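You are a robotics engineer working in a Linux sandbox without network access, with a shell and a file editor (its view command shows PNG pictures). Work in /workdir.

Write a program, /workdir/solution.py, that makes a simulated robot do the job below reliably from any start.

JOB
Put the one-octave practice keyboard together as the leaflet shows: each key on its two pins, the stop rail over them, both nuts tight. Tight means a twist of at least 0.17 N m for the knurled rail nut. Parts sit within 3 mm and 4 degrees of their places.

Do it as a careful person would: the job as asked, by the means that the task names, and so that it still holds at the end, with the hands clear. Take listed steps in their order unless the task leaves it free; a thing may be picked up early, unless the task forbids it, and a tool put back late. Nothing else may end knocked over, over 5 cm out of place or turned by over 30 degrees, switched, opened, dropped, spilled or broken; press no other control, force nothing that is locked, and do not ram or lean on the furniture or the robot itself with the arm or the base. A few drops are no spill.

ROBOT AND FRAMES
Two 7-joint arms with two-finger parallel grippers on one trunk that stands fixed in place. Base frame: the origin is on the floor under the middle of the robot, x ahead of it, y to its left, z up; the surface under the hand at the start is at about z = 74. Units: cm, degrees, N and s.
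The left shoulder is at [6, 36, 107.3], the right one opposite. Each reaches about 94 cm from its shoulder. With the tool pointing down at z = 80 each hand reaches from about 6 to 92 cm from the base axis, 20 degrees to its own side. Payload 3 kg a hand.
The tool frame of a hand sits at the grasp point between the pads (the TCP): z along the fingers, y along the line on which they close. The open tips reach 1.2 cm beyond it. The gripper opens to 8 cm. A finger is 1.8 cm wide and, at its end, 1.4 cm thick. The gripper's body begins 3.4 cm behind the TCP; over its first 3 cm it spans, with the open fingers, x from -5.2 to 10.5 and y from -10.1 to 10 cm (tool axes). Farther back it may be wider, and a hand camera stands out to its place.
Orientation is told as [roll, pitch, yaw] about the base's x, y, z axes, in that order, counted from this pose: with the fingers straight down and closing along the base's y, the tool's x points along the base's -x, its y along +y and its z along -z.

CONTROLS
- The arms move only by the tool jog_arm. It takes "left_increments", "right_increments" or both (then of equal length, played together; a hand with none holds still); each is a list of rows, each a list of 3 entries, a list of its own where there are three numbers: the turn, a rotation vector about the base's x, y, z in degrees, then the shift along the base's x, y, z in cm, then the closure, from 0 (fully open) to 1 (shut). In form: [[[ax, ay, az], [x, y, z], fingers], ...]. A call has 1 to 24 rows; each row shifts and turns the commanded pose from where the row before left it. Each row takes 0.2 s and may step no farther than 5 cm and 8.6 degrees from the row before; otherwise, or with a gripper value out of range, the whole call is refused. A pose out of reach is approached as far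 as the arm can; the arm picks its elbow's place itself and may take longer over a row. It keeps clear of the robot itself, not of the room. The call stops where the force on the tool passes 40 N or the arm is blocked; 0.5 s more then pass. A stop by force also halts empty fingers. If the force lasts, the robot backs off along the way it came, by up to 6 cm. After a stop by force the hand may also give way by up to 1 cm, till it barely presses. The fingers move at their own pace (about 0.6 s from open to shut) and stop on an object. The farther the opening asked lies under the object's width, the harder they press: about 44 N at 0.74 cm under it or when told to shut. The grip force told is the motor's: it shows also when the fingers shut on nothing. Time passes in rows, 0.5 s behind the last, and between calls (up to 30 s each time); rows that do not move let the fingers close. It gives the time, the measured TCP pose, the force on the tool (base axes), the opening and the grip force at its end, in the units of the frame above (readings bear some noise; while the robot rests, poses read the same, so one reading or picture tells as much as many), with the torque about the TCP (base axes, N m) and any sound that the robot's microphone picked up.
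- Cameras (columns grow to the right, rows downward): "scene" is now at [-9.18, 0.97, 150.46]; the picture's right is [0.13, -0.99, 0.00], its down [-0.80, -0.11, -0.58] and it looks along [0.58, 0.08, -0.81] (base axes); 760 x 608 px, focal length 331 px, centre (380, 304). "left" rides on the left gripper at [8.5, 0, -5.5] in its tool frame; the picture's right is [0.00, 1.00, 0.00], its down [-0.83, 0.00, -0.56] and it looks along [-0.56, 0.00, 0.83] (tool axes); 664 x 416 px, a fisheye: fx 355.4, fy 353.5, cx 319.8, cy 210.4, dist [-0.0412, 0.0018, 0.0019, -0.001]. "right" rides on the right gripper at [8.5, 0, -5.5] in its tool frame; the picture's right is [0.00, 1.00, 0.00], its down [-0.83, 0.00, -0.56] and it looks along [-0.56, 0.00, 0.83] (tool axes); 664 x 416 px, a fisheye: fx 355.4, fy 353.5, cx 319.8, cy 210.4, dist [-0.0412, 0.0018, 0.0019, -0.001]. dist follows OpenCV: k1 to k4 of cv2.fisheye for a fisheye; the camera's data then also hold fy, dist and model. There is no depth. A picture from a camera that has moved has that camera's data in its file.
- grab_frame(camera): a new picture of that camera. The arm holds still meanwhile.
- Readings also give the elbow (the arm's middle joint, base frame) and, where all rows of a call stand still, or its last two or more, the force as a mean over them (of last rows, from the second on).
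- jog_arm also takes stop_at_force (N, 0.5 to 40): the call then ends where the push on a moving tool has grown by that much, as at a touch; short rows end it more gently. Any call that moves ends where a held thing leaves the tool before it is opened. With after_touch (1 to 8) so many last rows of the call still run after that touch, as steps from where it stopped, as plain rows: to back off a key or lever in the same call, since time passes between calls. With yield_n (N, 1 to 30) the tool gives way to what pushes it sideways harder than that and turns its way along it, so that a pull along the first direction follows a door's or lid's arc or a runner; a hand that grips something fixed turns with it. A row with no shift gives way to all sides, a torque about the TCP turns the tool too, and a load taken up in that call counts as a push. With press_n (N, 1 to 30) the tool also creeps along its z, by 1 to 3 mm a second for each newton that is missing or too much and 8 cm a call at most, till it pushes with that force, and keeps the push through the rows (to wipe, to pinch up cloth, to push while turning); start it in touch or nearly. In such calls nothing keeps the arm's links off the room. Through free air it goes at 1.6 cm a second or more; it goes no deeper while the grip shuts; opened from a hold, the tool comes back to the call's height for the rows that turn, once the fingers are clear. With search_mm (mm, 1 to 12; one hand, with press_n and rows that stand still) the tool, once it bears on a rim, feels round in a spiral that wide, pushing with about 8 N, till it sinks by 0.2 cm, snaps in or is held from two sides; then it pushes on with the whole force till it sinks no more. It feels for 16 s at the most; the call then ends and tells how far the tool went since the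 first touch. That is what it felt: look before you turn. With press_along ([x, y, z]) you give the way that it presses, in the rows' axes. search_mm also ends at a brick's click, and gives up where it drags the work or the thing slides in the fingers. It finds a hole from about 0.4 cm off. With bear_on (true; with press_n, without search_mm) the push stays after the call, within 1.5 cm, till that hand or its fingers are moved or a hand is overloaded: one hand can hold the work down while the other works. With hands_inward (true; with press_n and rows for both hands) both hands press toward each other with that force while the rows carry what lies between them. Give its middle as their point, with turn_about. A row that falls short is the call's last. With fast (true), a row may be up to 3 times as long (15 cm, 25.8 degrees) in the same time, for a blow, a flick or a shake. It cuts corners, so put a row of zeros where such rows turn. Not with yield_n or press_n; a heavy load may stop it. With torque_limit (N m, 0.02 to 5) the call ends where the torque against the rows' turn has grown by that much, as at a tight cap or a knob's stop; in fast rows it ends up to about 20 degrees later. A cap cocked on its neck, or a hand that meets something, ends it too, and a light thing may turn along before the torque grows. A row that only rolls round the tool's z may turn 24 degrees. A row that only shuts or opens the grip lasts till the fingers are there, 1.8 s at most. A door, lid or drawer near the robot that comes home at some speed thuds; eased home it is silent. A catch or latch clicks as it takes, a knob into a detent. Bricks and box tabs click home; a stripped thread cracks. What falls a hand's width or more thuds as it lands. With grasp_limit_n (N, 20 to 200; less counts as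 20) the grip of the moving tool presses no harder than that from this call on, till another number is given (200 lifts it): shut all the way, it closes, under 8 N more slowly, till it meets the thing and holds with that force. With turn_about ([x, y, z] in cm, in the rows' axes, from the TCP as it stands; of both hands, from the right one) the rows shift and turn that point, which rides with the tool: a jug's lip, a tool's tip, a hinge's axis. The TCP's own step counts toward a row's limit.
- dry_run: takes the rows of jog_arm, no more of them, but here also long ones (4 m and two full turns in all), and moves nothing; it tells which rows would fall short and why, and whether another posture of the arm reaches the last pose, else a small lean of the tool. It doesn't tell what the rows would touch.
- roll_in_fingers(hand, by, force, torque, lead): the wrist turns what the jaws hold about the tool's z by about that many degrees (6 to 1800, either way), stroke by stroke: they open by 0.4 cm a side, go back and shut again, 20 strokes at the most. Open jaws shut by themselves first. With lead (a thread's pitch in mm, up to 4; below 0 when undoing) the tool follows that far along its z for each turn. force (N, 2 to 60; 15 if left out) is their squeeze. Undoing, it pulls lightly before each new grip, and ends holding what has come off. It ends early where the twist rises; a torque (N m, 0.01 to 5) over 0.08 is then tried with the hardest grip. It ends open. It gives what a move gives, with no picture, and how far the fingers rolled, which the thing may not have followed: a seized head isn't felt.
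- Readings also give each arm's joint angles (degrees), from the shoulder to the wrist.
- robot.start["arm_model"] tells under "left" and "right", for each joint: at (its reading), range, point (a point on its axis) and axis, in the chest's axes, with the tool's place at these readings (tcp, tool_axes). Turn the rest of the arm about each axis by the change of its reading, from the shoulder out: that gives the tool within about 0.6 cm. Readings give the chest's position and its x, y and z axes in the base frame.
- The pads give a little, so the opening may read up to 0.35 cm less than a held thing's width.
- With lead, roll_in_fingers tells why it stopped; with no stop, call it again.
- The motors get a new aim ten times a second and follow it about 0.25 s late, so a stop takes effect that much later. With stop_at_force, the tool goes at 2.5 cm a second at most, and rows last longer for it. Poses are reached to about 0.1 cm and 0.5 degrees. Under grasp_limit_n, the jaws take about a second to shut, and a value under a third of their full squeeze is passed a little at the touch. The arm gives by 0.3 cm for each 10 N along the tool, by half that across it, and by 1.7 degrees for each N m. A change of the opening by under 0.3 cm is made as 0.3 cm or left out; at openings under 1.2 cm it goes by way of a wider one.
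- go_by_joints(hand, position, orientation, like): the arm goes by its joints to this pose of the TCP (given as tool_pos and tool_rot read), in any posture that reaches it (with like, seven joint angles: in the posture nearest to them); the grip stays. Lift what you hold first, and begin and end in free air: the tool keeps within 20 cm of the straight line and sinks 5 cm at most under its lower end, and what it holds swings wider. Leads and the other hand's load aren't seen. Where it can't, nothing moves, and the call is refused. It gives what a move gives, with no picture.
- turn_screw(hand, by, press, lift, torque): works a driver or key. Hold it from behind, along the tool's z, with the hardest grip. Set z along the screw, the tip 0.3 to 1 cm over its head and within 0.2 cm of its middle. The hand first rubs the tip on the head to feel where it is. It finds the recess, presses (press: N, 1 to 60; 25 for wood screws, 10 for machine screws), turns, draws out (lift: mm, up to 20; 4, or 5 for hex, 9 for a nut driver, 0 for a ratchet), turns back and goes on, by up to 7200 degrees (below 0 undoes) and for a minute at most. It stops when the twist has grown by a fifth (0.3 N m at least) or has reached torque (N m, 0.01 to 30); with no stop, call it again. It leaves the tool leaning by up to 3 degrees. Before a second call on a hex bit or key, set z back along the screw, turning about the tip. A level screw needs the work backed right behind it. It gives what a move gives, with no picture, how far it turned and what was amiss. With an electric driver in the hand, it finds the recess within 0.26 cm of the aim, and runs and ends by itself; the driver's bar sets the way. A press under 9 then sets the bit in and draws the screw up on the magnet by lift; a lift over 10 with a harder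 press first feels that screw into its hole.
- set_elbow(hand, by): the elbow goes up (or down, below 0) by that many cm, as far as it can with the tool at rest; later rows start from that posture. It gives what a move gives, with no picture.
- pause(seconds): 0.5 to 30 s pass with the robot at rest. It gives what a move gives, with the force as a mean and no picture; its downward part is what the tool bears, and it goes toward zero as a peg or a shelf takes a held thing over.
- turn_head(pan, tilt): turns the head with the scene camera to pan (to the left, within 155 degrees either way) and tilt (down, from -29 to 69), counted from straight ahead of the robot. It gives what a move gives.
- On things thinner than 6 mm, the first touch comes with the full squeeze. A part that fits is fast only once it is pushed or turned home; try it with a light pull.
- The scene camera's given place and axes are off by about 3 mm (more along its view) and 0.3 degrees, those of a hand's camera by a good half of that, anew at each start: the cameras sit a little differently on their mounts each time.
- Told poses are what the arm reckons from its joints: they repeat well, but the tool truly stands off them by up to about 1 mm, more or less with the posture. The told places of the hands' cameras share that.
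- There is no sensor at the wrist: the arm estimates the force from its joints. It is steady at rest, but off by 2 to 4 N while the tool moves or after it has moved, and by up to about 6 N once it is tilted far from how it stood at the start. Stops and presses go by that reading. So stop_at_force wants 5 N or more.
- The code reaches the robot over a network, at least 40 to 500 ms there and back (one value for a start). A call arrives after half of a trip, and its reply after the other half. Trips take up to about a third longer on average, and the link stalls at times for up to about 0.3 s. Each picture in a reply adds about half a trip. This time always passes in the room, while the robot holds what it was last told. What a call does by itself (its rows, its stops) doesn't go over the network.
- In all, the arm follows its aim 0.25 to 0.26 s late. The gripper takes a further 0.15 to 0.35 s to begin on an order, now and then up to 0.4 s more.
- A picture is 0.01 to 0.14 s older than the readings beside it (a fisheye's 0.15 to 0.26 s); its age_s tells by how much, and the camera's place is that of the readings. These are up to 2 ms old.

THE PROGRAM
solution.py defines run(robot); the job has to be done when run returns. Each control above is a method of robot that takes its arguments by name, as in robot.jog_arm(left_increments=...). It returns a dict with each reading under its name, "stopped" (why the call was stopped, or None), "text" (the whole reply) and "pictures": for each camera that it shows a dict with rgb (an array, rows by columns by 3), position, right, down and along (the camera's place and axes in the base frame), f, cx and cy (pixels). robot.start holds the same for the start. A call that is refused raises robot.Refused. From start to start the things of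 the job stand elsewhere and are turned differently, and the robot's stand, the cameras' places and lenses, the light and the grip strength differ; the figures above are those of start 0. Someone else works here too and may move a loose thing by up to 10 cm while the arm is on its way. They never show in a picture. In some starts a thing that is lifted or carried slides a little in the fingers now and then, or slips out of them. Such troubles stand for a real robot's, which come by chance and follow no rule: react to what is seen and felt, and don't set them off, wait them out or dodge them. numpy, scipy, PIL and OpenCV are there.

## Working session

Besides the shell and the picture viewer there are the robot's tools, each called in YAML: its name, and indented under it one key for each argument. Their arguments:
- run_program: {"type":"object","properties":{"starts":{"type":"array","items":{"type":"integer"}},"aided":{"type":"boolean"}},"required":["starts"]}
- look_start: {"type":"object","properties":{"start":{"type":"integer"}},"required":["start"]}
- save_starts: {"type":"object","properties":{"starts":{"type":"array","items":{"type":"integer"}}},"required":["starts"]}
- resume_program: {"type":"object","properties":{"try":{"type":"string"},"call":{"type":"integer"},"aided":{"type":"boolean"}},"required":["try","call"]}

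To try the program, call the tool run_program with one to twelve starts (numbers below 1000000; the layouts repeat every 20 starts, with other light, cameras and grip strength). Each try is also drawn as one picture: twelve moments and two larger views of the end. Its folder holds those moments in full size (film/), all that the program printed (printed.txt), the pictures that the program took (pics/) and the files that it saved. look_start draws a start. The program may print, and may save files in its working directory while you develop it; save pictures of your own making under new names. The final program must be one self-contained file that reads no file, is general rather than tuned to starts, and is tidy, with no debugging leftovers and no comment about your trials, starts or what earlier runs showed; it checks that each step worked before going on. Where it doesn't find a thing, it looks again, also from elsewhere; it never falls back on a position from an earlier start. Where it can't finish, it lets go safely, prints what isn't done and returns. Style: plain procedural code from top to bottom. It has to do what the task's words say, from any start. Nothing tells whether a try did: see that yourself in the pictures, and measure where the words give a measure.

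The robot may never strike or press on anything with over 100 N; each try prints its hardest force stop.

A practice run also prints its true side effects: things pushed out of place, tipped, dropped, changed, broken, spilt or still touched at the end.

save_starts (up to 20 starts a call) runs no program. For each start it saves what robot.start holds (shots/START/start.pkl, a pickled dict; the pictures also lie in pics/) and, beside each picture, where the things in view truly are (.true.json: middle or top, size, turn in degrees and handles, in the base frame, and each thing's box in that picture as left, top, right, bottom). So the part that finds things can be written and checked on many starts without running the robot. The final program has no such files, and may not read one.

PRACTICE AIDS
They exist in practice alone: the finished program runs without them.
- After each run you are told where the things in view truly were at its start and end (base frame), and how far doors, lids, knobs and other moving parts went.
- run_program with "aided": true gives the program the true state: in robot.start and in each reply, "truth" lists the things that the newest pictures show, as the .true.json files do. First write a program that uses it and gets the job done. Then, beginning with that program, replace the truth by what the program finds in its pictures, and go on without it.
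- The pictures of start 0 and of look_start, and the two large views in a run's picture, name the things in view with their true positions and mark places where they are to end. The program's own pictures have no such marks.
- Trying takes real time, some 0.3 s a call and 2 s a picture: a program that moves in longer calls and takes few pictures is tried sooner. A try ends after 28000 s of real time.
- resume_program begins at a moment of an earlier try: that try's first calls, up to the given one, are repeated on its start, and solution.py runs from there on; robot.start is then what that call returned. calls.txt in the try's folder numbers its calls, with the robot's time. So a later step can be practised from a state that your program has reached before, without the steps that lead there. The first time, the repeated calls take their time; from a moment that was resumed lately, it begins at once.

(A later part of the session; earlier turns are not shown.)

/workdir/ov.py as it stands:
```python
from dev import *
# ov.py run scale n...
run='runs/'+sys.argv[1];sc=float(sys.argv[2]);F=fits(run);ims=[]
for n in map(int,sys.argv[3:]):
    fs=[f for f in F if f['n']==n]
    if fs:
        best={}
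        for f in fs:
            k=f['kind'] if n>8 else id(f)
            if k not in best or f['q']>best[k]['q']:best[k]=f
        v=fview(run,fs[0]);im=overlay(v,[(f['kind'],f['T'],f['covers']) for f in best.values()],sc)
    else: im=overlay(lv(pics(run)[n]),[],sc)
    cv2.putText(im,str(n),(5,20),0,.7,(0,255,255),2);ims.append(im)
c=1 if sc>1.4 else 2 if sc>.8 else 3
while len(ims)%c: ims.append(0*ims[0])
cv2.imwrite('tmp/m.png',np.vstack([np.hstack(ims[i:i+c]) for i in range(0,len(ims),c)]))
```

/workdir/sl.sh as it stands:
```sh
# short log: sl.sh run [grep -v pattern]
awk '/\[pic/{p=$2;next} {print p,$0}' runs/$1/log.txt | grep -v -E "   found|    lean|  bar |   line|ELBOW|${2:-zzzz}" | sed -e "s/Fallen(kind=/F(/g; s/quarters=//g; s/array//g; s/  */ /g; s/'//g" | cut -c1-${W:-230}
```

run_program:
  starts: [35,36,37,38,44,59,47,50,45,51,42,43]

```text
start 35: the program ran to its end; ended at 1080 s after 453 calls; force stops 0; side effects: none; picture: runs/026_start35/film.png
truly, at the start (base frame, cm): keyboard frame middle [50.9, -1.1, 78.0], turned -93.0 degrees; yellow-dotted white key middle [48.4, 19.6, 74.9], turned -89.0 degrees; black key middle [56.9, 15.2, 75.4], turned -94.0 degrees; blue-dotted white key middle [49.8, 28.8, 74.9], turned -87.0 degrees; red-dotted white key middle [48.8, 35.1, 74.9], turned -95.0 degrees; black key middle [52.2, 40.2, 75.4], turned -93.0 degrees; green-dotted white key middle [58.2, 50.5, 74.9], turned 65.0 degrees; black key middle [75.8, -33.1, 75.4], turned -31.0 degrees; purple-dotted white key middle [54.9, -18.0, 74.9], turned -98.0 degrees; black key middle [51.5, -24.3, 75.4], turned -91.0 degrees; orange-dotted white key middle [52.6, -30.2, 74.9], turned 93.0 degrees; black key middle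 [47.1, -36.4, 75.4], turned -99.0 degrees; teal-dotted white key middle [46.1, -50.3, 74.9], turned -50.0 degrees; key stop rail middle [82.3, 35.0, 74.7], turned 41.0 degrees; knurled rail nut middle [64.5, -47.5, 74.7], turned -78.0 degrees; knurled rail nut middle [73.1, -10.0, 74.7], turned -155.0 degrees
truly, at the end (base frame, cm): keyboard frame middle [50.9, -1.1, 78.0], turned -93.0 degrees; yellow-dotted white key middle [51.3, 1.3, 78.2], turned -93.0 degrees; black key middle [53.6, -7.4, 78.7], turned -93.0 degrees; blue-dotted white key middle [51.0, -5.8, 78.2], turned -93.0 degrees; red-dotted white key middle [51.6, 6.0, 78.2], turned -93.0 degrees; black key middle [54.2, 4.9, 78.7], turned -93.0 degrees; green-dotted white key middle [51.2, -1.0, 78.2], turned -92.0 degrees; black key middle [53.8, -1.9, 78.7], turned -93.0 degrees; purple-dotted white key middle [50.9, -8.1, 78.2], turned -93.0 degrees; black key middle [53.7, -4.6, 78.7], turned -93.0 degrees; orange-dotted white key middle [51.5, 3.6, 78.2], turned -93.0 degrees; black key middle [54.0, 2.2, 78.7], turned -93.0 degrees; teal-dotted white key middle [51.0, -3.4, 78.2], turned -93.0 degrees; key stop rail middle [51.8, -1.0, 80.0], turned 87.0 degrees; knurled rail nut middle [52.3, 8.8, 81.4], turned -29.0 degrees; knurled rail nut middle [51.4, -11.0, 81.4], turned -17.0 degrees

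start 36: the program ran to its end; ended at 1385 s after 729 calls; force stops 0; side effects: none; picture: runs/026_start36/film.png
truly, at the start (base frame, cm): keyboard frame middle [39.5, -2.3, 78.0], turned -84.0 degrees; yellow-dotted white key middle [38.6, 13.7, 74.9], turned -92.0 degrees; black key middle [41.9, 19.5, 75.4], turned -86.0 degrees; blue-dotted white key middle [40.0, 27.1, 74.9], turned -81.0 degrees; red-dotted white key middle [62.7, 12.0, 74.9], turned -177.0 degrees; black key middle [39.5, 34.0, 75.4], turned -87.0 degrees; green-dotted white key middle [39.5, 39.4, 74.9], turned -90.0 degrees; black key middle [42.0, -18.2, 75.4], turned -89.0 degrees; purple-dotted white key middle [39.7, -23.8, 74.9], turned -85.0 degrees; black key middle [42.1, -28.4, 75.4], turned -90.0 degrees; orange-dotted white key middle [41.8, -32.8, 74.9], turned -88.0 degrees; black key middle [53.4, -40.5, 75.4], turned 92.0 degrees; teal-dotted white key middle [47.9, -48.9, 74.9], turned 81.0 degrees; key stop rail middle [63.6, 45.1, 74.7], turned 170.0 degrees; knurled rail nut middle [60.4, -23.2, 74.7], turned 43.0 degrees; knurled rail nut middle [59.8, -15.7, 74.7], turned 37.0 degrees
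truly, at the end (base frame, cm): keyboard frame middle [39.5, -2.3, 78.0], turned -84.0 degrees; yellow-dotted white key middle [39.6, 0.1, 78.2], turned -84.0 degrees; black key middle [42.9, -5.4, 78.7], turned -84.0 degrees; blue-dotted white key middle [40.5, -6.9, 78.2], turned -84.0 degrees; red-dotted white key middle [39.1, 4.8, 78.2], turned -83.0 degrees; black key middle [42.1, 1.4, 78.7], turned -84.0 degrees; green-dotted white key middle [39.9, -2.2, 78.2], turned -83.0 degrees; black key middle [55.7, 0.2, 74.6], turned -122.0 degrees; purple-dotted white key middle [40.7, -9.3, 78.2], turned -84.0 degrees; black key middle [42.6, -2.7, 78.7], turned -84.0 degrees; orange-dotted white key middle [39.4, 2.4, 78.2], turned -84.0 degrees; black key middle [41.8, 4.1, 78.7], turned -84.0 degrees; teal-dotted white key middle [40.2, -4.6, 78.2], turned -84.0 degrees; key stop rail middle [63.6, 45.1, 74.7], turned 170.0 degrees; knurled rail nut middle [60.4, -23.2, 74.7], turned 43.0 degrees; knurled rail nut middle [59.8, -15.7, 74.7], turned 37.0 degrees
Trying again: the left arm was stopped: stopped in row 4 (left hand): the held thing left the tool; the commanded pose is now the measured one
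Trying again: the right arm was stopped: stopped in row 6 (right hand): the held thing left the tool; the commanded pose is now the measured one
Trying again: the left arm was stopped: stopped in row 3 (left hand): the held thing left the tool; the commanded pose is now the measured one
Trying again: the fingers met something on the way to the Fallen(kind='black', quarters=1)
Trying again: the fingers met something on the way to the Fallen(kind='black', quarters=1)
Trying again: the fingers met something on the way to the Fallen(kind='black', quarters=1)
Trying again: the fingers met something on the way to the Fallen(kind='black', quarters=1)
Not done: black 10
Not done: rail 0
Not done: nut -1
Not done: nut 1

start 37: the program ran to its end; ended at 1152 s after 486 calls; force stops 0; side effects: none; picture: runs/026_start37/film.png
truly, at the start (base frame, cm): keyboard frame middle [55.1, 3.3, 78.0], turned -93.0 degrees; yellow-dotted white key middle [56.1, 25.2, 74.9], turned -93.0 degrees; black key middle [61.3, 20.3, 75.4], turned -94.0 degrees; blue-dotted white key middle [54.6, 34.2, 74.9], turned -88.0 degrees; red-dotted white key middle [54.5, 39.1, 74.9], turned -90.0 degrees; black key middle [80.3, 23.8, 75.4], turned -176.0 degrees; green-dotted white key middle [57.1, 45.4, 74.9], turned -98.0 degrees; black key middle [75.4, -14.3, 75.4], turned -2.0 degrees; purple-dotted white key middle [57.0, -12.3, 74.9], turned -92.0 degrees; black key middle [51.0, -18.5, 75.4], turned -93.0 degrees; orange-dotted white key middle [52.0, -24.3, 74.9], turned -94.0 degrees; black key middle [55.4, -30.9, 75.4], turned -93.0 degrees; teal-dotted white key middle [53.1, -37.9, 74.9], turned -79.0 degrees; key stop rail middle [74.9, 39.2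, 74.7], turned 83.0 degrees; knurled rail nut middle [82.1, -30.6, 74.7], turned 28.0 degrees; knurled rail nut middle [75.6, -34.4, 74.7], turned -121.0 degrees
truly, at the end (base frame, cm): keyboard frame middle [55.0, 3.3, 78.0], turned -93.0 degrees; yellow-dotted white key middle [55.5, 5.6, 78.2], turned -93.0 degrees; black key middle [58.0, 2.4, 78.7], turned -93.0 degrees; blue-dotted white key middle [55.2, -1.5, 78.2], turned -93.0 degrees; red-dotted white key middle [55.8, 10.2, 78.2], turned -93.0 degrees; black key middle [57.7, -3.1, 78.7], turned -93.0 degrees; green-dotted white key middle [55.5, 3.3, 78.2], turned -93.0 degrees; black key middle [58.3, 6.5, 78.7], turned -94.0 degrees; purple-dotted white key middle [55.0, -3.8, 78.2], turned -93.0 degrees; black key middle [57.9, -0.3, 78.7], turned -93.0 degrees; orange-dotted white key middle [55.7, 7.9, 78.2], turned -93.0 degrees; black key middle [58.4, 9.2, 78.7], turned -94.0 degrees; teal-dotted white key middle [55.2, 0.9, 78.2], turned -93.0 degrees; key stop rail middle [56.1, 3.2, 80.0], turned 87.0 degrees; knurled rail nut middle [55.5, -6.7, 81.4], turned -89.0 degrees; knurled rail nut middle [56.6, 13.1, 81.4], turned -95.0 degrees

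start 38: the program ran to its end; ended at 1635 s after 752 calls; force stops 0; side effects: none; picture: runs/026_start38/film.png
truly, at the start (base frame, cm): keyboard frame middle [49.7, -1.4, 78.0], turned -86.0 degrees; yellow-dotted white key middle [51.1, 14.8, 74.9], turned -87.0 degrees; black key middle [44.9, 20.6, 75.4], turned 98.0 degrees; blue-dotted white key middle [47.9, 52.9, 74.9], turned -77.0 degrees; red-dotted white key middle [50.6, 29.8, 74.9], turned -83.0 degrees; black key middle [48.9, 37.9, 75.4], turned -84.0 degrees; green-dotted white key middle [51.9, 43.4, 74.9], turned -87.0 degrees; black key middle [47.9, -17.3, 75.4], turned -82.0 degrees; purple-dotted white key middle [48.7, -24.5, 74.9], turned -97.0 degrees; black key middle [76.4, -40.8, 75.4], turned 59.0 degrees; orange-dotted white key middle [46.9, -31.5, 74.9], turned -92.0 degrees; black key middle [60.4, -50.7, 75.4], turned -86.0 degrees; teal-dotted white key middle [47.4, -42.2, 74.9], turned 86.0 degrees; key stop rail middle [69.2, 35.7, 74.7], turned -94.0 degrees; knurled rail nut middle [68.5, 2.3, 74.7], turned 141.0 degrees; knurled rail nut middle [69.2, -30.3, 74.7], turned 114.0 degrees
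truly, at the end (base frame, cm): keyboard frame middle [49.6, -1.2, 78.0], turned -86.0 degrees; yellow-dotted white key middle [49.8, 1.2, 78.2], turned -86.0 degrees; black key middle [52.7, -1.6, 78.7], turned -86.0 degrees; blue-dotted white key middle [50.3, -5.8, 78.2], turned -86.0 degrees; red-dotted white key middle [49.6, 5.8, 78.2], turned -86.0 degrees; black key middle [52.4, 2.5, 78.7], turned -86.0 degrees; green-dotted white key middle [50.1, -1.1, 78.2], turned -86.0 degrees; black key middle [53.0, -7.1, 78.7], turned -85.0 degrees; purple-dotted white key middle [50.5, -8.2, 78.2], turned -86.0 degrees; black key middle [52.2, 5.1, 78.7], turned -86.0 degrees; orange-dotted white key middle [49.7, 3.5, 78.2], turned -86.0 degrees; black key middle [52.9, -4.4, 78.7], turned -86.0 degrees; teal-dotted white key middle [50.2, -3.5, 78.2], turned -86.0 degrees; key stop rail middle [50.6, -1.1, 80.0], turned -86.0 degrees; knurled rail nut middle [51.3, -11.0, 81.4], turned 79.0 degrees; knurled rail nut middle [49.9, 8.7, 81.4], turned 155.0 degrees
Trying again: the right arm was stopped: stopped in row 5 (right hand): the held thing left the tool; the commanded pose is now the measured one
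Trying again: the G has been moved
Trying again: the rail is not where it was
Trying again: the left arm was stopped: stopped in row 4 (left hand): the held thing left the tool; the commanded pose is now the measured one

start 44: the program ran to its end; ended at 1554 s after 690 calls; force stops 0; side effects: none; picture: runs/026_start44/film.png
truly, at the start (base frame, cm): keyboard frame middle [61.6, 13.9, 78.0], turned -90.0 degrees; yellow-dotted white key middle [66.0, 31.9, 74.9], turned -75.0 degrees; black key middle [84.7, 38.8, 75.4], turned 2.0 degrees; blue-dotted white key middle [58.7, 39.6, 74.9], turned -87.0 degrees; red-dotted white key middle [56.6, 45.0, 74.9], turned -90.0 degrees; black key middle [60.2, 49.0, 75.4], turned -90.0 degrees; green-dotted white key middle [60.7, 54.2, 74.9], turned 87.0 degrees; black key middle [66.6, -2.6, 75.4], turned 100.0 degrees; purple-dotted white key middle [61.7, -8.9, 74.9], turned -89.0 degrees; black key middle [68.9, -15.8, 75.4], turned -88.0 degrees; orange-dotted white key middle [64.6, -19.8, 74.9], turned -89.0 degrees; black key middle [68.5, -34.7, 75.4], turned 114.0 degrees; teal-dotted white key middle [62.3, -25.6, 74.9], turned -94.0 degrees; key stop rail middle [68.9, 60.0, 74.7], turned -177.0 degrees; knurled rail nut middle [85.4, -13.0, 74.7], turned 108.0 degrees; knurled rail nut middle [80.1, 6.8, 74.7], turned 170.0 degrees
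truly, at the end (base frame, cm): keyboard frame middle [57.6, 15.6, 78.0], turned -82.0 degrees; yellow-dotted white key middle [57.7, 18.0, 78.2], turned -83.0 degrees; black key middle [60.1, 19.4, 78.7], turned -83.0 degrees; blue-dotted white key middle [58.6, 11.0, 78.2], turned -82.0 degrees; red-dotted white key middle [57.0, 22.7, 78.2], turned -82.0 degrees; black key middle [59.7, 22.1, 78.7], turned -83.0 degrees; green-dotted white key middle [58.0, 15.7, 78.2], turned -83.0 degrees; black key middle [61.4, 9.9, 78.7], turned -82.0 degrees; purple-dotted white key middle [58.9, 8.7, 78.2], turned -82.0 degrees; black key middle [60.6, 15.3, 78.7], turned -82.0 degrees; orange-dotted white key middle [57.4, 20.3, 78.2], turned -82.0 degrees; black key middle [61.0, 12.6, 78.7], turned -82.0 degrees; teal-dotted white key middle [58.3, 13.3, 78.2], turned -82.0 degrees; key stop rail middle [58.6, 15.7, 80.0], turned 97.0 degrees; knurled rail nut middle [57.2, 25.5, 81.4], turned 148.0 degrees; knurled rail nut middle [59.9, 5.9, 81.4], turned -7.0 degrees
Trying again: no way to take the nut
Trying again: the fingers met something on the way to the nut
Trying again: the left arm was stopped: stopped in row 4 (left hand): the held thing left the tool; the commanded pose is now the measured one
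Trying again: the left arm was stopped: stopped in row 3 (left hand): the held thing left the tool; the commanded pose is now the measured one
Trying again: the left arm was stopped: stopped in row 4 (left hand): the held thing left the tool; the commanded pose is now the measured one

start 59: the program ran to its end; ended at 1161 s after 482 calls; force stops 0; side effects: none; picture: runs/026_start59/film.png
truly, at the start (base frame, cm): keyboard frame middle [64.5, -7.7, 78.0], turned 90.0 degrees; yellow-dotted white key middle [85.6, 28.2, 74.9], turned 165.0 degrees; black key middle [58.9, 13.4, 75.4], turned -87.0 degrees; blue-dotted white key middle [53.2, 18.3, 74.9], turned -86.0 degrees; red-dotted white key middle [56.8, 27.3, 74.9], turned -89.0 degrees; black key middle [75.0, 22.7, 75.4], turned -13.0 degrees; green-dotted white key middle [55.1, 41.7, 74.9], turned 111.0 degrees; black key middle [56.9, -22.7, 75.4], turned -94.0 degrees; purple-dotted white key middle [58.8, -27.7, 74.9], turned -93.0 degrees; black key middle [59.8, -33.7, 75.4], turned -96.0 degrees; orange-dotted white key middle [51.8, -39.7, 74.9], turned -95.0 degrees; black key middle [78.3, -45.9, 75.4], turned 87.0 degrees; teal-dotted white key middle [52.0, -49.1, 74.9], turned -89.0 degrees; key stop rail middle [68.3, 8.2, 74.7], turned 174.0 degrees; knurled rail nut middle [77.2, -30.1, 74.7], turned 26.0 degrees; knurled rail nut middle [70.8, -57.8, 74.7], turned 124.0 degrees
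truly, at the end (base frame, cm): keyboard frame middle [64.3, -7.7, 78.0], turned 90.0 degrees; yellow-dotted white key middle [63.9, -10.1, 78.2], turned 90.0 degrees; black key middle [61.4, -4.3, 78.7], turned 90.0 degrees; blue-dotted white key middle [64.0, -3.0, 78.2], turned 90.0 degrees; red-dotted white key middle [63.9, -14.7, 78.2], turned 90.0 degrees; black key middle [61.3, -7.1, 78.7], turned 90.0 degrees; green-dotted white key middle [63.9, -7.8, 78.2], turned 90.0 degrees; black key middle [61.4, -1.6, 78.7], turned 90.0 degrees; purple-dotted white key middle [63.9, -0.7, 78.2], turned 90.0 degrees; black key middle [61.3, -11.1, 78.7], turned 90.0 degrees; orange-dotted white key middle [63.9, -12.4, 78.2], turned 90.0 degrees; black key middle [61.3, -13.9, 78.7], turned 90.0 degrees; teal-dotted white key middle [64.0, -5.4, 78.2], turned 90.0 degrees; key stop rail middle [63.4, -7.8, 80.0], turned -90.0 degrees; knurled rail nut middle [63.3, 2.2, 81.4], turned 62.0 degrees; knurled rail nut middle [63.3, -17.6, 81.4], turned 4.0 degrees
Trying again: the left arm fell short
Trying again: the left arm fell short
Trying again: the left arm fell short

start 47: the program ran to its end; ended at 1183 s after 456 calls; force stops 0; side effects: none; picture: runs/026_start47/film.png
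truly, at the start (base frame, cm): keyboard frame middle [53.7, 10.0, 78.0], turned -91.0 degrees; yellow-dotted white key middle [54.5, 24.3, 74.9], turned -90.0 degrees; black key middle [57.1, 29.2, 75.4], turned -90.0 degrees; blue-dotted white key middle [54.6, 33.5, 74.9], turned -88.0 degrees; red-dotted white key middle [55.5, 39.6, 74.9], turned -92.0 degrees; black key middle [83.0, 45.8, 75.4], turned 115.0 degrees; green-dotted white key middle [53.0, 45.3, 74.9], turned -96.0 degrees; black key middle [55.5, -9.7, 75.4], turned -92.0 degrees; purple-dotted white key middle [58.9, -13.6, 74.9], turned -91.0 degrees; black key middle [61.7, -18.5, 75.4], turned -92.0 degrees; orange-dotted white key middle [53.3, -23.7, 74.9], turned -85.0 degrees; black key middle [57.1, -28.8, 75.4], turned -90.0 degrees; teal-dotted white key middle [56.1, -42.7, 74.9], turned -34.0 degrees; key stop rail middle [73.6, 14.0, 74.7], turned 102.0 degrees; knurled rail nut middle [69.1, -6.8, 74.7], turned 95.0 degrees; knurled rail nut middle [76.7, -9.0, 74.7], turned 7.0 degrees
truly, at the end (base frame, cm): keyboard frame middle [53.6, 9.9, 78.0], turned -90.0 degrees; yellow-dotted white key middle [54.0, 12.3, 78.2], turned -91.0 degrees; black key middle [56.6, 6.4, 78.7], turned -91.0 degrees; blue-dotted white key middle [53.9, 5.2, 78.2], turned -90.0 degrees; red-dotted white key middle [54.1, 17.0, 78.2], turned -90.0 degrees; black key middle [56.5, 16.1, 78.7], turned -90.0 degrees; green-dotted white key middle [54.0, 10.0, 78.2], turned -90.0 degrees; black key middle [56.5, 3.7, 78.7], turned -91.0 degrees; purple-dotted white key middle [53.9, 2.9, 78.2], turned -90.0 degrees; black key middle [56.6, 9.1, 78.7], turned -91.0 degrees; orange-dotted white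 key middle [54.0, 14.6, 78.2], turned -91.0 degrees; black key middle [56.6, 13.3, 78.7], turned -90.0 degrees; teal-dotted white key middle [54.0, 7.5, 78.2], turned -91.0 degrees; key stop rail middle [54.6, 9.9, 80.0], turned 89.0 degrees; knurled rail nut middle [54.5, 0.0, 81.4], turned -147.0 degrees; knurled rail nut middle [54.7, 19.8, 81.4], turned 32.0 degrees
Trying again: the fingers met something on the way to the E

start 50: the program ran to its end; ended at 1153 s after 467 calls; force stops 0; side effects: none; picture: runs/026_start50/film.png
truly, at the start (base frame, cm): keyboard frame middle [60.0, -8.8, 78.0], turned -88.0 degrees; yellow-dotted white key middle [59.6, 6.7, 74.9], turned -85.0 degrees; black key middle [62.3, 13.5, 75.4], turned -91.0 degrees; blue-dotted white key middle [59.5, 19.5, 74.9], turned -90.0 degrees; red-dotted white key middle [58.5, 24.9, 74.9], turned -92.0 degrees; black key middle [57.6, 34.5, 75.4], turned -81.0 degrees; green-dotted white key middle [60.8, 46.0, 74.9], turned 90.0 degrees; black key middle [62.1, -23.0, 75.4], turned -90.0 degrees; purple-dotted white key middle [57.1, -26.9, 74.9], turned -91.0 degrees; black key middle [89.9, -35.6, 75.4], turned 72.0 degrees; orange-dotted white key middle [60.0, -39.9, 74.9], turned -93.0 degrees; black key middle [64.7, -32.5, 75.4], turned 85.0 degrees; teal-dotted white key middle [61.7, -55.4, 74.9], turned 61.0 degrees; key stop rail middle [76.5, 22.9, 74.7], turned -94.0 degrees; knurled rail nut middle [82.1, -44.8, 74.7], turned 83.0 degrees; knurled rail nut middle [77.5, -49.7, 74.7], turned 119.0 degrees
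truly, at the end (base frame, cm): keyboard frame middle [59.8, -8.5, 78.0], turned -89.0 degrees; yellow-dotted white key middle [60.1, -6.2, 78.2], turned -89.0 degrees; black key middle [62.9, -11.8, 78.7], turned -88.0 degrees; blue-dotted white key middle [60.3, -13.2, 78.2], turned -89.0 degrees; red-dotted white key middle [60.0, -1.5, 78.2], turned -88.0 degrees; black key middle [62.7, -2.2, 78.7], turned -88.0 degrees; green-dotted white key middle [60.2, -8.4, 78.2], turned -89.0 degrees; black key middle [62.9, -14.6, 78.7], turned -88.0 degrees; purple-dotted white key middle [60.4, -15.6, 78.2], turned -88.0 degrees; black key middle [62.8, -9.1, 78.7], turned -89.0 degrees; orange-dotted white key middle [60.1, -3.8, 78.2], turned -89.0 degrees; black key middle [62.7, -5.0, 78.7], turned -89.0 degrees; teal-dotted white key middle [60.2, -10.8, 78.2], turned -88.0 degrees; key stop rail middle [60.8, -8.5, 80.0], turned -89.0 degrees; knurled rail nut middle [61.0, -18.4, 81.4], turned -54.0 degrees; knurled rail nut middle [60.5, 1.4, 81.4], turned 169.0 degrees
Trying again: the C has been moved

start 45: the program ran to its end; ended at 1226 s after 608 calls; force stops 0; side effects: none; picture: runs/026_start45/film.png
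truly, at the start (base frame, cm): keyboard frame middle [54.3, 3.5, 78.0], turned -89.0 degrees; yellow-dotted white key middle [53.0, 19.9, 74.9], turned -84.0 degrees; black key middle [80.0, 6.3, 75.4], turned -10.0 degrees; blue-dotted white key middle [52.7, 28.0, 74.9], turned -87.0 degrees; red-dotted white key middle [58.0, 35.6, 74.9], turned -92.0 degrees; black key middle [55.1, 40.9, 75.4], turned -96.0 degrees; green-dotted white key middle [55.7, 50.2, 74.9], turned 68.0 degrees; black key middle [61.9, -11.5, 75.4], turned -84.0 degrees; purple-dotted white key middle [55.6, -17.3, 74.9], turned -89.0 degrees; black key middle [63.4, -23.5, 75.4], turned -96.0 degrees; orange-dotted white key middle [66.0, -28.7, 74.9], turned -93.0 degrees; black key middle [51.3, -35.6, 75.4], turned -95.0 degrees; teal-dotted white key middle [60.1, -43.1, 74.9], turned -88.0 degrees; key stop rail middle [80.4, 37.1, 74.7], turned -64.0 degrees; knurled rail nut middle [70.4, -34.8, 74.7], turned -107.0 degrees; knurled rail nut middle [73.5, -2.1, 74.7], turned 39.0 degrees
truly, at the end (base frame, cm): keyboard frame middle [54.3, 3.4, 78.0], turned -89.0 degrees; yellow-dotted white key middle [54.7, 5.8, 78.2], turned -90.0 degrees; black key middle [57.3, 0.1, 78.7], turned -89.0 degrees; blue-dotted white key middle [54.7, -1.3, 78.2], turned -89.0 degrees; red-dotted white key middle [54.6, 10.5, 78.2], turned -90.0 degrees; black key middle [57.2, 9.6, 78.7], turned -90.0 degrees; green-dotted white key middle [54.6, 3.5, 78.2], turned -89.0 degrees; black key middle [57.4, -2.7, 78.7], turned -89.0 degrees; purple-dotted white key middle [54.7, -3.6, 78.2], turned -89.0 degrees; black key middle [57.3, 2.8, 78.7], turned -89.0 degrees; orange-dotted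 white key middle [54.6, 8.2, 78.2], turned -89.0 degrees; black key middle [57.3, 6.9, 78.7], turned -89.0 degrees; teal-dotted white key middle [54.7, 1.1, 78.2], turned -89.0 degrees; key stop rail middle [55.4, 3.4, 80.0], turned -90.0 degrees; knurled rail nut middle [55.2, 13.3, 81.4], turned -71.0 degrees; knurled rail nut middle [55.4, -6.4, 81.4], turned -60.0 degrees
Trying again: the G has been moved
Trying again: the fingers met something on the way to the black
Trying again: the fingers met something on the way to the black

start 51: the program ran to its end; ended at 1027 s after 458 calls; force stops 0; side effects: none; picture: runs/026_start51/film.png
truly, at the start (base frame, cm): keyboard frame middle [54.5, 6.4, 78.0], turned -96.0 degrees; yellow-dotted white key middle [64.9, 22.7, 74.9], turned 89.0 degrees; black key middle [49.5, 42.2, 75.4], turned -91.0 degrees; blue-dotted white key middle [53.2, 34.4, 74.9], turned -86.0 degrees; red-dotted white key middle [54.5, 39.1, 74.9], turned -90.0 degrees; black key middle [56.5, 46.2, 75.4], turned -83.0 degrees; green-dotted white key middle [56.6, 55.7, 74.9], turned 83.0 degrees; black key middle [82.5, -30.1, 75.4], turned -20.0 degrees; purple-dotted white key middle [55.0, -9.4, 74.9], turned -90.0 degrees; black key middle [59.5, -18.7, 75.4], turned -99.0 degrees; orange-dotted white key middle [60.6, -24.9, 74.9], turned -93.0 degrees; black key middle [57.1, -28.8, 75.4], turned -90.0 degrees; teal-dotted white key middle [67.3, -42.5, 74.9], turned -37.0 degrees; key stop rail middle [72.6, 39.1, 74.7], turned 103.0 degrees; knurled rail nut middle [74.5, 7.5, 74.7], turned 142.0 degrees; knurled rail nut middle [54.0, -35.6, 74.7], turned -64.0 degrees
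truly, at the end (base frame, cm): keyboard frame middle [54.3, 6.4, 78.0], turned -96.0 degrees; yellow-dotted white key middle [54.9, 8.7, 78.2], turned -96.0 degrees; black key middle [57.7, 9.4, 78.7], turned -96.0 degrees; blue-dotted white key middle [54.2, 1.7, 78.2], turned -96.0 degrees; red-dotted white key middle [55.4, 13.3, 78.2], turned -96.0 degrees; black key middle [57.9, 12.2, 78.7], turned -96.0 degrees; green-dotted white key middle [54.6, 6.5, 78.2], turned -96.0 degrees; black key middle [56.7, 0.0, 78.7], turned -96.0 degrees; purple-dotted white key middle [54.0, -0.7, 78.2], turned -96.0 degrees; black key middle [57.0, 2.7, 78.7], turned -96.0 degrees; orange-dotted white key middle [55.2, 11.0, 78.2], turned -96.0 degrees; black key middle [57.2, 5.4, 78.7], turned -96.0 degrees; teal-dotted white key middle [54.5, 4.0, 78.2], turned -96.0 degrees; key stop rail middle [55.2, 6.2, 80.0], turned -96.0 degrees; knurled rail nut middle [54.3, -3.6, 81.4], turned -153.0 degrees; knurled rail nut middle [56.3, 16.1, 81.4], turned -36.0 degrees

start 42: the program ran to its end; ended at 1081 s after 436 calls; force stops 0; side effects: none; picture: runs/026_start42/film.png
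truly, at the start (base frame, cm): keyboard frame middle [52.1, -8.0, 78.0], turned -89.0 degrees; yellow-dotted white key middle [51.3, 7.9, 74.9], turned -90.0 degrees; black key middle [58.1, 13.4, 75.4], turned -94.0 degrees; blue-dotted white key middle [51.4, 19.8, 74.9], turned -92.0 degrees; red-dotted white key middle [51.3, 25.7, 74.9], turned -87.0 degrees; black key middle [52.1, 29.8, 75.4], turned -90.0 degrees; green-dotted white key middle [49.8, 34.9, 74.9], turned -89.0 degrees; black key middle [72.7, -17.9, 75.4], turned 163.0 degrees; purple-dotted white key middle [53.2, -23.9, 74.9], turned -95.0 degrees; black key middle [47.1, -56.2, 75.4], turned 72.0 degrees; orange-dotted white key middle [51.2, -41.6, 74.9], turned -92.0 degrees; black key middle [56.2, -33.6, 75.4], turned -109.0 degrees; teal-dotted white key middle [56.6, -47.9, 74.9], turned -86.0 degrees; key stop rail middle [57.9, 42.2, 74.7], turned 169.0 degrees; knurled rail nut middle [74.6, 8.3, 74.7], turned -22.0 degrees; knurled rail nut middle [72.8, -35.5, 74.7], turned -12.0 degrees
truly, at the end (base frame, cm): keyboard frame middle [52.1, -8.1, 78.0], turned -89.0 degrees; yellow-dotted white key middle [52.3, -5.7, 78.2], turned -89.0 degrees; black key middle [55.1, -11.4, 78.7], turned -89.0 degrees; blue-dotted white key middle [52.5, -12.7, 78.2], turned -89.0 degrees; red-dotted white key middle [52.4, -1.0, 78.2], turned -89.0 degrees; black key middle [55.1, -8.7, 78.7], turned -89.0 degrees; green-dotted white key middle [52.5, -8.0, 78.2], turned -89.0 degrees; black key middle [55.1, -14.1, 78.7], turned -89.0 degrees; purple-dotted white key middle [52.5, -15.1, 78.2], turned -89.0 degrees; black key middle [55.0, -1.9, 78.7], turned -89.0 degrees; orange-dotted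 white key middle [52.4, -3.4, 78.2], turned -89.0 degrees; black key middle [55.0, -4.6, 78.7], turned -89.0 degrees; teal-dotted white key middle [52.4, -10.4, 78.2], turned -89.0 degrees; key stop rail middle [53.0, -8.1, 80.0], turned -89.0 degrees; knurled rail nut middle [53.2, -18.0, 81.4], turned -95.0 degrees; knurled rail nut middle [52.9, 1.8, 81.4], turned 22.0 degrees

start 43: the program ran to its end; ended at 1146 s after 420 calls; force stops 0; side effects: none; picture: runs/026_start43/film.png
truly, at the start (base frame, cm): keyboard frame middle [53.3, -5.9, 78.0], turned -89.0 degrees; yellow-dotted white key middle [78.6, 10.8, 74.9], turned -179.0 degrees; black key middle [57.6, 13.4, 75.4], turned -91.0 degrees; blue-dotted white key middle [55.7, 19.0, 74.9], turned -96.0 degrees; red-dotted white key middle [52.3, 25.4, 74.9], turned -89.0 degrees; black key middle [52.9, 34.1, 75.4], turned -92.0 degrees; green-dotted white key middle [52.0, 42.3, 74.9], turned 105.0 degrees; black key middle [59.8, -54.3, 75.4], turned 93.0 degrees; purple-dotted white key middle [64.6, -23.5, 74.9], turned -88.0 degrees; black key middle [66.6, -30.1, 75.4], turned -102.0 degrees; orange-dotted white key middle [58.2, -40.0, 74.9], turned -101.0 degrees; black key middle [57.8, -46.0, 75.4], turned 89.0 degrees; teal-dotted white key middle [54.5, -49.3, 74.9], turned -90.0 degrees; key stop rail middle [72.8, 20.7, 74.7], turned -88.0 degrees; knurled rail nut middle [82.8, -46.4, 74.7], turned 180.0 degrees; knurled rail nut middle [77.6, -9.7, 74.7], turned 90.0 degrees
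truly, at the end (base frame, cm): keyboard frame middle [53.2, -6.1, 78.0], turned -89.0 degrees; yellow-dotted white key middle [53.5, -3.8, 78.2], turned -89.0 degrees; black key middle [56.3, -9.5, 78.7], turned -89.0 degrees; blue-dotted white key middle [53.7, -10.8, 78.2], turned -89.0 degrees; red-dotted white key middle [53.5, 0.9, 78.2], turned -89.0 degrees; black key middle [56.1, 0.1, 78.7], turned -89.0 degrees; green-dotted white key middle [53.6, -6.1, 78.2], turned -89.0 degrees; black key middle [56.3, -12.2, 78.7], turned -89.0 degrees; purple-dotted white key middle [53.6, -13.1, 78.2], turned -89.0 degrees; black key middle [56.2, -2.7, 78.7], turned -90.0 degrees; orange-dotted white key middle [53.5, -1.4, 78.2], turned -89.0 degrees; black key middle [56.2, -6.7, 78.7], turned -89.0 degrees; teal-dotted white key middle [53.6, -8.5, 78.2], turned -89.0 degrees; key stop rail middle [54.2, -6.2, 80.0], turned -89.0 degrees; knurled rail nut middle [54.1, 3.8, 81.4], turned -136.0 degrees; knurled rail nut middle [54.4, -16.0, 81.4], turned -56.0 degrees
```

```bash
cd /workdir; for s in 35 37 38 44 59 47 50 45 51 42 43; do echo "== $s"; grep -E "^  roll" runs/026_start$s/log.txt | sed -e 's/  roll //; s/stopped //' | awk '{print}' | grep -v "^None" | cut -c1-170; done | head -70
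```

```text
== 35
the twist at the wrist rose to the torque asked for 11.0 2 -11.2 [ 0.02 -0.01  0.27] 0.3 826.8
the twist at the wrist rose to the torque asked for 2.0 2 -9.0 [ 0.04 -0.02  0.28] 0.3 840.2
the twist at the wrist rose to the torque asked for 11.0 2 -41.4 [0.05 0.13 0.23] 0.3 1055.3
the twist at the wrist rose to the torque asked for 1.0 2 -39.8 [0.06 0.09 0.34] 0.3 1068.7
== 37
the twist at the wrist rose to the torque asked for 701.0 7 -31.7 [-0.01  0.05  0.32] 0.3 814.0
the twist at the wrist rose to the torque asked for 1.0 2 -30.1 [-0.01  0.07  0.34] 0.3 828.0
the twist at the wrist rose to the torque asked for 11.0 2 105.9 [-0.   -0.22  0.34] 0.3 1080.6
the twist at the wrist rose to the torque asked for 2.0 2 -48.3 [ 0.01 -0.21  0.34] 0.27999999999999997 1140.3
== 38
the twist at the wrist rose to the torque asked for 22.0 2 -16.2 [-0.    0.03  0.32] 0.3 1143.0
the twist at the wrist rose to the torque asked for 2.0 2 -14.5 [-0.04  0.02  0.31] 0.3 1157.0
the twist at the wrist rose to the torque asked for 209.0 5 -1.9 [-0.01 -0.16  0.4 ] 0.3 1596.0
the twist at the wrist rose to the torque asked for 238.0 4 -4.2 [-0.01 -0.16  0.27] 0.3 1627.2
== 44
the twist at the wrist rose to the torque asked for 44.0 2 -56.4 [-0.05  0.04  0.21] 0.3 832.1
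the twist at the wrist rose to the torque asked for 236.0 4 -61.4 [0.   0.08 0.35] 0.3 864.6
the twist at the wrist rose to the torque asked for 21.0 2 -37.4 [0.04 0.01 0.25] 0.3 1528.9
the twist at the wrist rose to the torque asked for 1.0 2 -33.5 [ 0.07 -0.02  0.3 ] 0.3 1542.7
== 59
the twist at the wrist rose to the torque asked for 116.0 3 -24.8 [ 0.11 -0.08  0.35] 0.3 855.9
the twist at the wrist rose to the torque asked for 243.0 4 -21.6 [ 0.01 -0.06  0.27] 0.3 887.9
the twist at the wrist rose to the torque asked for 37.0 2 -60.0 [0.01 0.25 0.28] 0.27999999999999997 1134.4
the twist at the wrist rose to the torque asked for 104.0 3 -20.3 [-0.11  0.15  0.26] 0.27999999999999997 1153.3
== 47
the twist at the wrist rose to the torque asked for 1.0 2 -21.1 [-0.16  0.09  0.32] 0.3 782.6
the twist at the wrist rose to the torque asked for 1.0 2 -19.6 [-0.13  0.1   0.33] 0.3 796.5
the twist at the wrist rose to the torque asked for 255.0 5 6.3 [0.01 0.12 0.31] 0.27999999999999997 1080.9
the twist at the wrist rose to the torque asked for 155.0 4 -30.3 [0.03 0.11 0.36] 0.25999999999999995 1172.5
== 50
the twist at the wrist rose to the torque asked for 1.0 2 -37.2 [0.01 0.07 0.32] 0.3 894.9
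the twist at the wrist rose to the torque asked for 2.0 2 -35.3 [-0.02  0.07  0.31] 0.3 909.1
the twist at the wrist rose to the torque asked for 2.0 2 -56.4 [ 0.18 -0.24  0.27] 0.3 1126.9
the twist at the wrist rose to the torque asked for 1.0 2 -54.1 [ 0.16 -0.26  0.28] 0.3 1140.8
== 45
the twist at the wrist rose to the torque asked for 12.0 2 -12.6 [0.04 0.1  0.24] 0.3 963.0
the twist at the wrist rose to the torque asked for 2.0 2 -9.6 [-0.06  0.05  0.32] 0.3 976.1
the twist at the wrist rose to the torque asked for 11.0 2 -39.5 [ 0.05 -0.03  0.28] 0.3 1202.0
the twist at the wrist rose to the torque asked for 2.0 2 -36.4 [ 0.09 -0.03  0.29] 0.3 1216.1
== 51
the twist at the wrist rose to the torque asked for 21.0 2 -2.4 [0.02 0.08 0.23] 0.3 748.6
the twist at the wrist rose to the torque asked for 1.0 2 -1.4 [0.03 0.09 0.26] 0.3 762.7
the twist at the wrist rose to the torque asked for 2.0 2 -53.2 [-0.06  0.2   0.21] 0.3 988.8
the twist at the wrist rose to the torque asked for 240.0 4 -57.5 [-0.08  0.22  0.42] 0.3 1019.6
== 42
the twist at the wrist rose to the torque asked for 11.0 2 -23.6 [0.14 0.02 0.26] 0.3 758.1
the twist at the wrist rose to the torque asked for 198.0 4 -65.5 [0.02 0.   0.2 ] 0.3 788.9
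the twist at the wrist rose to the torque asked for 205.0 4 -38.3 [-0.04 -0.08  0.42] 0.3 1010.5
the twist at the wrist rose to the torque asked for 44.0 2 -37.8 [-0.01 -0.09  0.32] 0.27999999999999997 1073.1
== 43
the twist at the wrist rose to the torque asked for 686.0 6 81.3 [0.02 0.08 0.22] 0.3 833.8
the twist at the wrist rose to the torque asked for 130.0 5 37.7 [0.04 0.04 0.25] 0.27999999999999997 906.0
the twist at the wrist rose to the torque asked for 21.0 2 -53.0 [-0.02 -0.12  0.33] 0.3 1119.6
the twist at the wrist rose to the torque asked for 2.0 2 -50.0 [ 0.07 -0.1   0.38] 0.3 1133.9
```

```bash
cd /workdir && W=200 bash sl.sh 026_start36 'held q0\.[0-4]|along|frame q| in |seat q| at | gap|held q' | awk '/TROUBLE/{f=1} f' | tail -62
```

```text
191] TROUBLE the fingers met something on the way to the F(black, 1) 930.4
199] survey [rail, nut, nut] True True
209] survey [rail, nut, nut] True True
209] frame wide q0.90 [ 0.32 -0.58 -0.04 -0. 0.01 -1.59]
216] lies [(F(black, 1), 0.82)]
216] lie F(black, 1) [55.01 0.38 75.22] 2 [0.06 0.01 1. ]
216] STOCK [(rail, ([64., 45.])), (nut, ([ 60., -16.])), (nut, ([ 60., -23.])), (F(black, 1), ([55., 0.]))] 1022.3
217] close F(black, 1) q0.92 [ 0.07 0.05 -0. 0.02 1.65 0.39]
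218] close F(black, 1) q0.93 [ 0.01 0.01 -0.02 -0.02 1.86 -0.09]
218] TROUBLE the fingers met something on the way to the F(black, 1) 1065.2
226] survey [rail, nut, nut] True True
236] survey [rail, nut, nut] True True
236] frame wide q0.89 [ 0.24 -0.57 -0.01 0.01 0. -1.7 ]
243] lies [(F(black, 1), 0.82)]
243] lie F(black, 1) [54.99 0.38 75.19] 2 [0.05 0. 1. ]
243] STOCK [(rail, ([63., 45.])), (nut, ([ 60., -16.])), (nut, ([ 60., -23.])), (F(black, 1), ([55., 0.]))] 1157.5
244] close F(black, 1) q0.95 [ 0.08 0.04 -0. 0.04 1. 0.39]
245] close F(black, 1) q0.93 [ 0.03 0.01 -0.02 0. 1.85 0.09]
245] TROUBLE the fingers met something on the way to the F(black, 1) 1201.2
253] survey [rail, nut, nut] True True
263] survey [rail, nut, nut] True True
263] frame wide q0.84 [ 0.31 -0.58 -0.06 0.01 0.01 -1.51]
270] lies [(F(black, 1), 0.83)]
270] lie F(black, 1) [55.03 0.37 75.24] 2 [0.01 0.01 1. ]
270] STOCK [(rail, ([64., 45.])), (nut, ([ 60., -16.])), (nut, ([ 60., -23.])), (F(black, 1), ([55., 0.]))] 1296.5
271] close F(black, 1) q0.92 [ 0.05 0.1 0. -0.05 0.42 0.19]
272] close F(black, 1) q1.00 [ 0.01 -0.14 -0.02 -0.07 0.01 0.19]
273] close F(black, 1) q1.00 [-0.01 -0.09 -0.03 -0.11 -0.24 -0.01]
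273] TROUBLE the fingers met something on the way to the F(black, 1) 1378.7
```

```bash
cd /workdir && grep -n -E "STOP|TROUBLE|grip|Fallen.*(left|right)" runs/026_start36/log.txt | sed -e "s/Fallen(kind=/F(/g; s/quarters=//g" | tail -24 | cut -c1-250; python ov.py 026_start36 1.1 270 271 272 273
```

```text
565:F('black', 2) 10 right {'along': -1.0, 'spin': 90.0, 'roll': 20.0, 'depth': 0.75, 'opening': 2.22, 'cost': 11.97} True 661.9
569:  grip {'along': -1.0, 'spin': 90.0, 'roll': 20.0, 'depth': 0.75, 'opening': 2.22, 'cost': 11.97}
578:STOP stopped in row 4 (right hand): the force on the tool changed by as much as was asked; the commanded pose now lies on the row's line, as far along as the tool got
626:F('black', 2) 10 left {'along': 6.0, 'spin': -90.0, 'roll': -6.0, 'depth': 0.95, 'opening': 2.82, 'cost': 3.6} False 774.5
630:  grip {'along': 6.0, 'spin': -90.0, 'roll': -6.0, 'depth': 0.95, 'opening': 2.82, 'cost': 3.6}
636:STOP stopped in row 3 (left hand): the held thing left the tool; the commanded pose is now the measured one
637:TROUBLE the left arm was stopped: stopped in row 3 (left hand): the held thing left the tool; the commanded pose is now the measured one 800.4
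713:F('black', 1) 10 left {'along': 6.0, 'spin': -90.0, 'roll': -13.0, 'depth': 0.75, 'opening': 2.35, 'cost': 9.63} True 883.5
718:  grip {'along': 6.0, 'spin': -90.0, 'roll': -13.0, 'depth': 0.75, 'opening': 2.35, 'cost': 9.63}
722:STOP stopped in row 7 (left hand): the force on the tool changed by as much as was asked; the commanded pose now lies on the row's line, as far along as the tool got
723:TROUBLE the fingers met something on the way to the F('black', 1) 930.4
799:F('black', 1) 10 left {'along': 6.0, 'spin': -90.0, 'roll': -16.0, 'depth': 0.75, 'opening': 2.35, 'cost': 10.63} True 1022.3
803:  grip {'along': 6.0, 'spin': -90.0, 'roll': -16.0, 'depth': 0.75, 'opening': 2.35, 'cost': 10.63}
807:STOP stopped in row 7 (left hand): the force on the tool changed by as much as was asked; the commanded pose now lies on the row's line, as far along as the tool got
808:TROUBLE the fingers met something on the way to the F('black', 1) 1065.2
884:F('black', 1) 10 left {'along': 6.0, 'spin': -90.0, 'roll': -16.0, 'depth': 0.75, 'opening': 2.35, 'cost': 10.63} True 1157.5
888:  grip {'along': 5.0, 'spin': -90.0, 'roll': -16.0, 'depth': 0.75, 'opening': 2.35, 'cost': 10.33}
892:STOP stopped in row 7 (left hand): the force on the tool changed by as much as was asked; the commanded pose now lies on the row's line, as far along as the tool got
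893:TROUBLE the fingers met something on the way to the F('black', 1) 1201.2
974:F('black', 1) 10 left {'along': 9.0, 'spin': -90.0, 'roll': -20.0, 'depth': 0.75, 'opening': 2.35, 'cost': 12.87} True 1296.5
978:F('black', 1) 10 right {'along': 6.0, 'spin': 90.0, 'roll': 13.0, 'depth': 0.75, 'opening': 2.35, 'cost': 9.63} True 1330.4
983:  grip {'along': 6.0, 'spin': 90.0, 'roll': 13.0, 'depth': 0.75, 'opening': 2.35, 'cost': 9.63}
987:STOP stopped in row 7 (right hand): the force on the tool changed by as much as was asked; the commanded pose now lies on the row's line, as far along as the tool got
988:TROUBLE the fingers met something on the way to the F('black', 1) 1378.7
```

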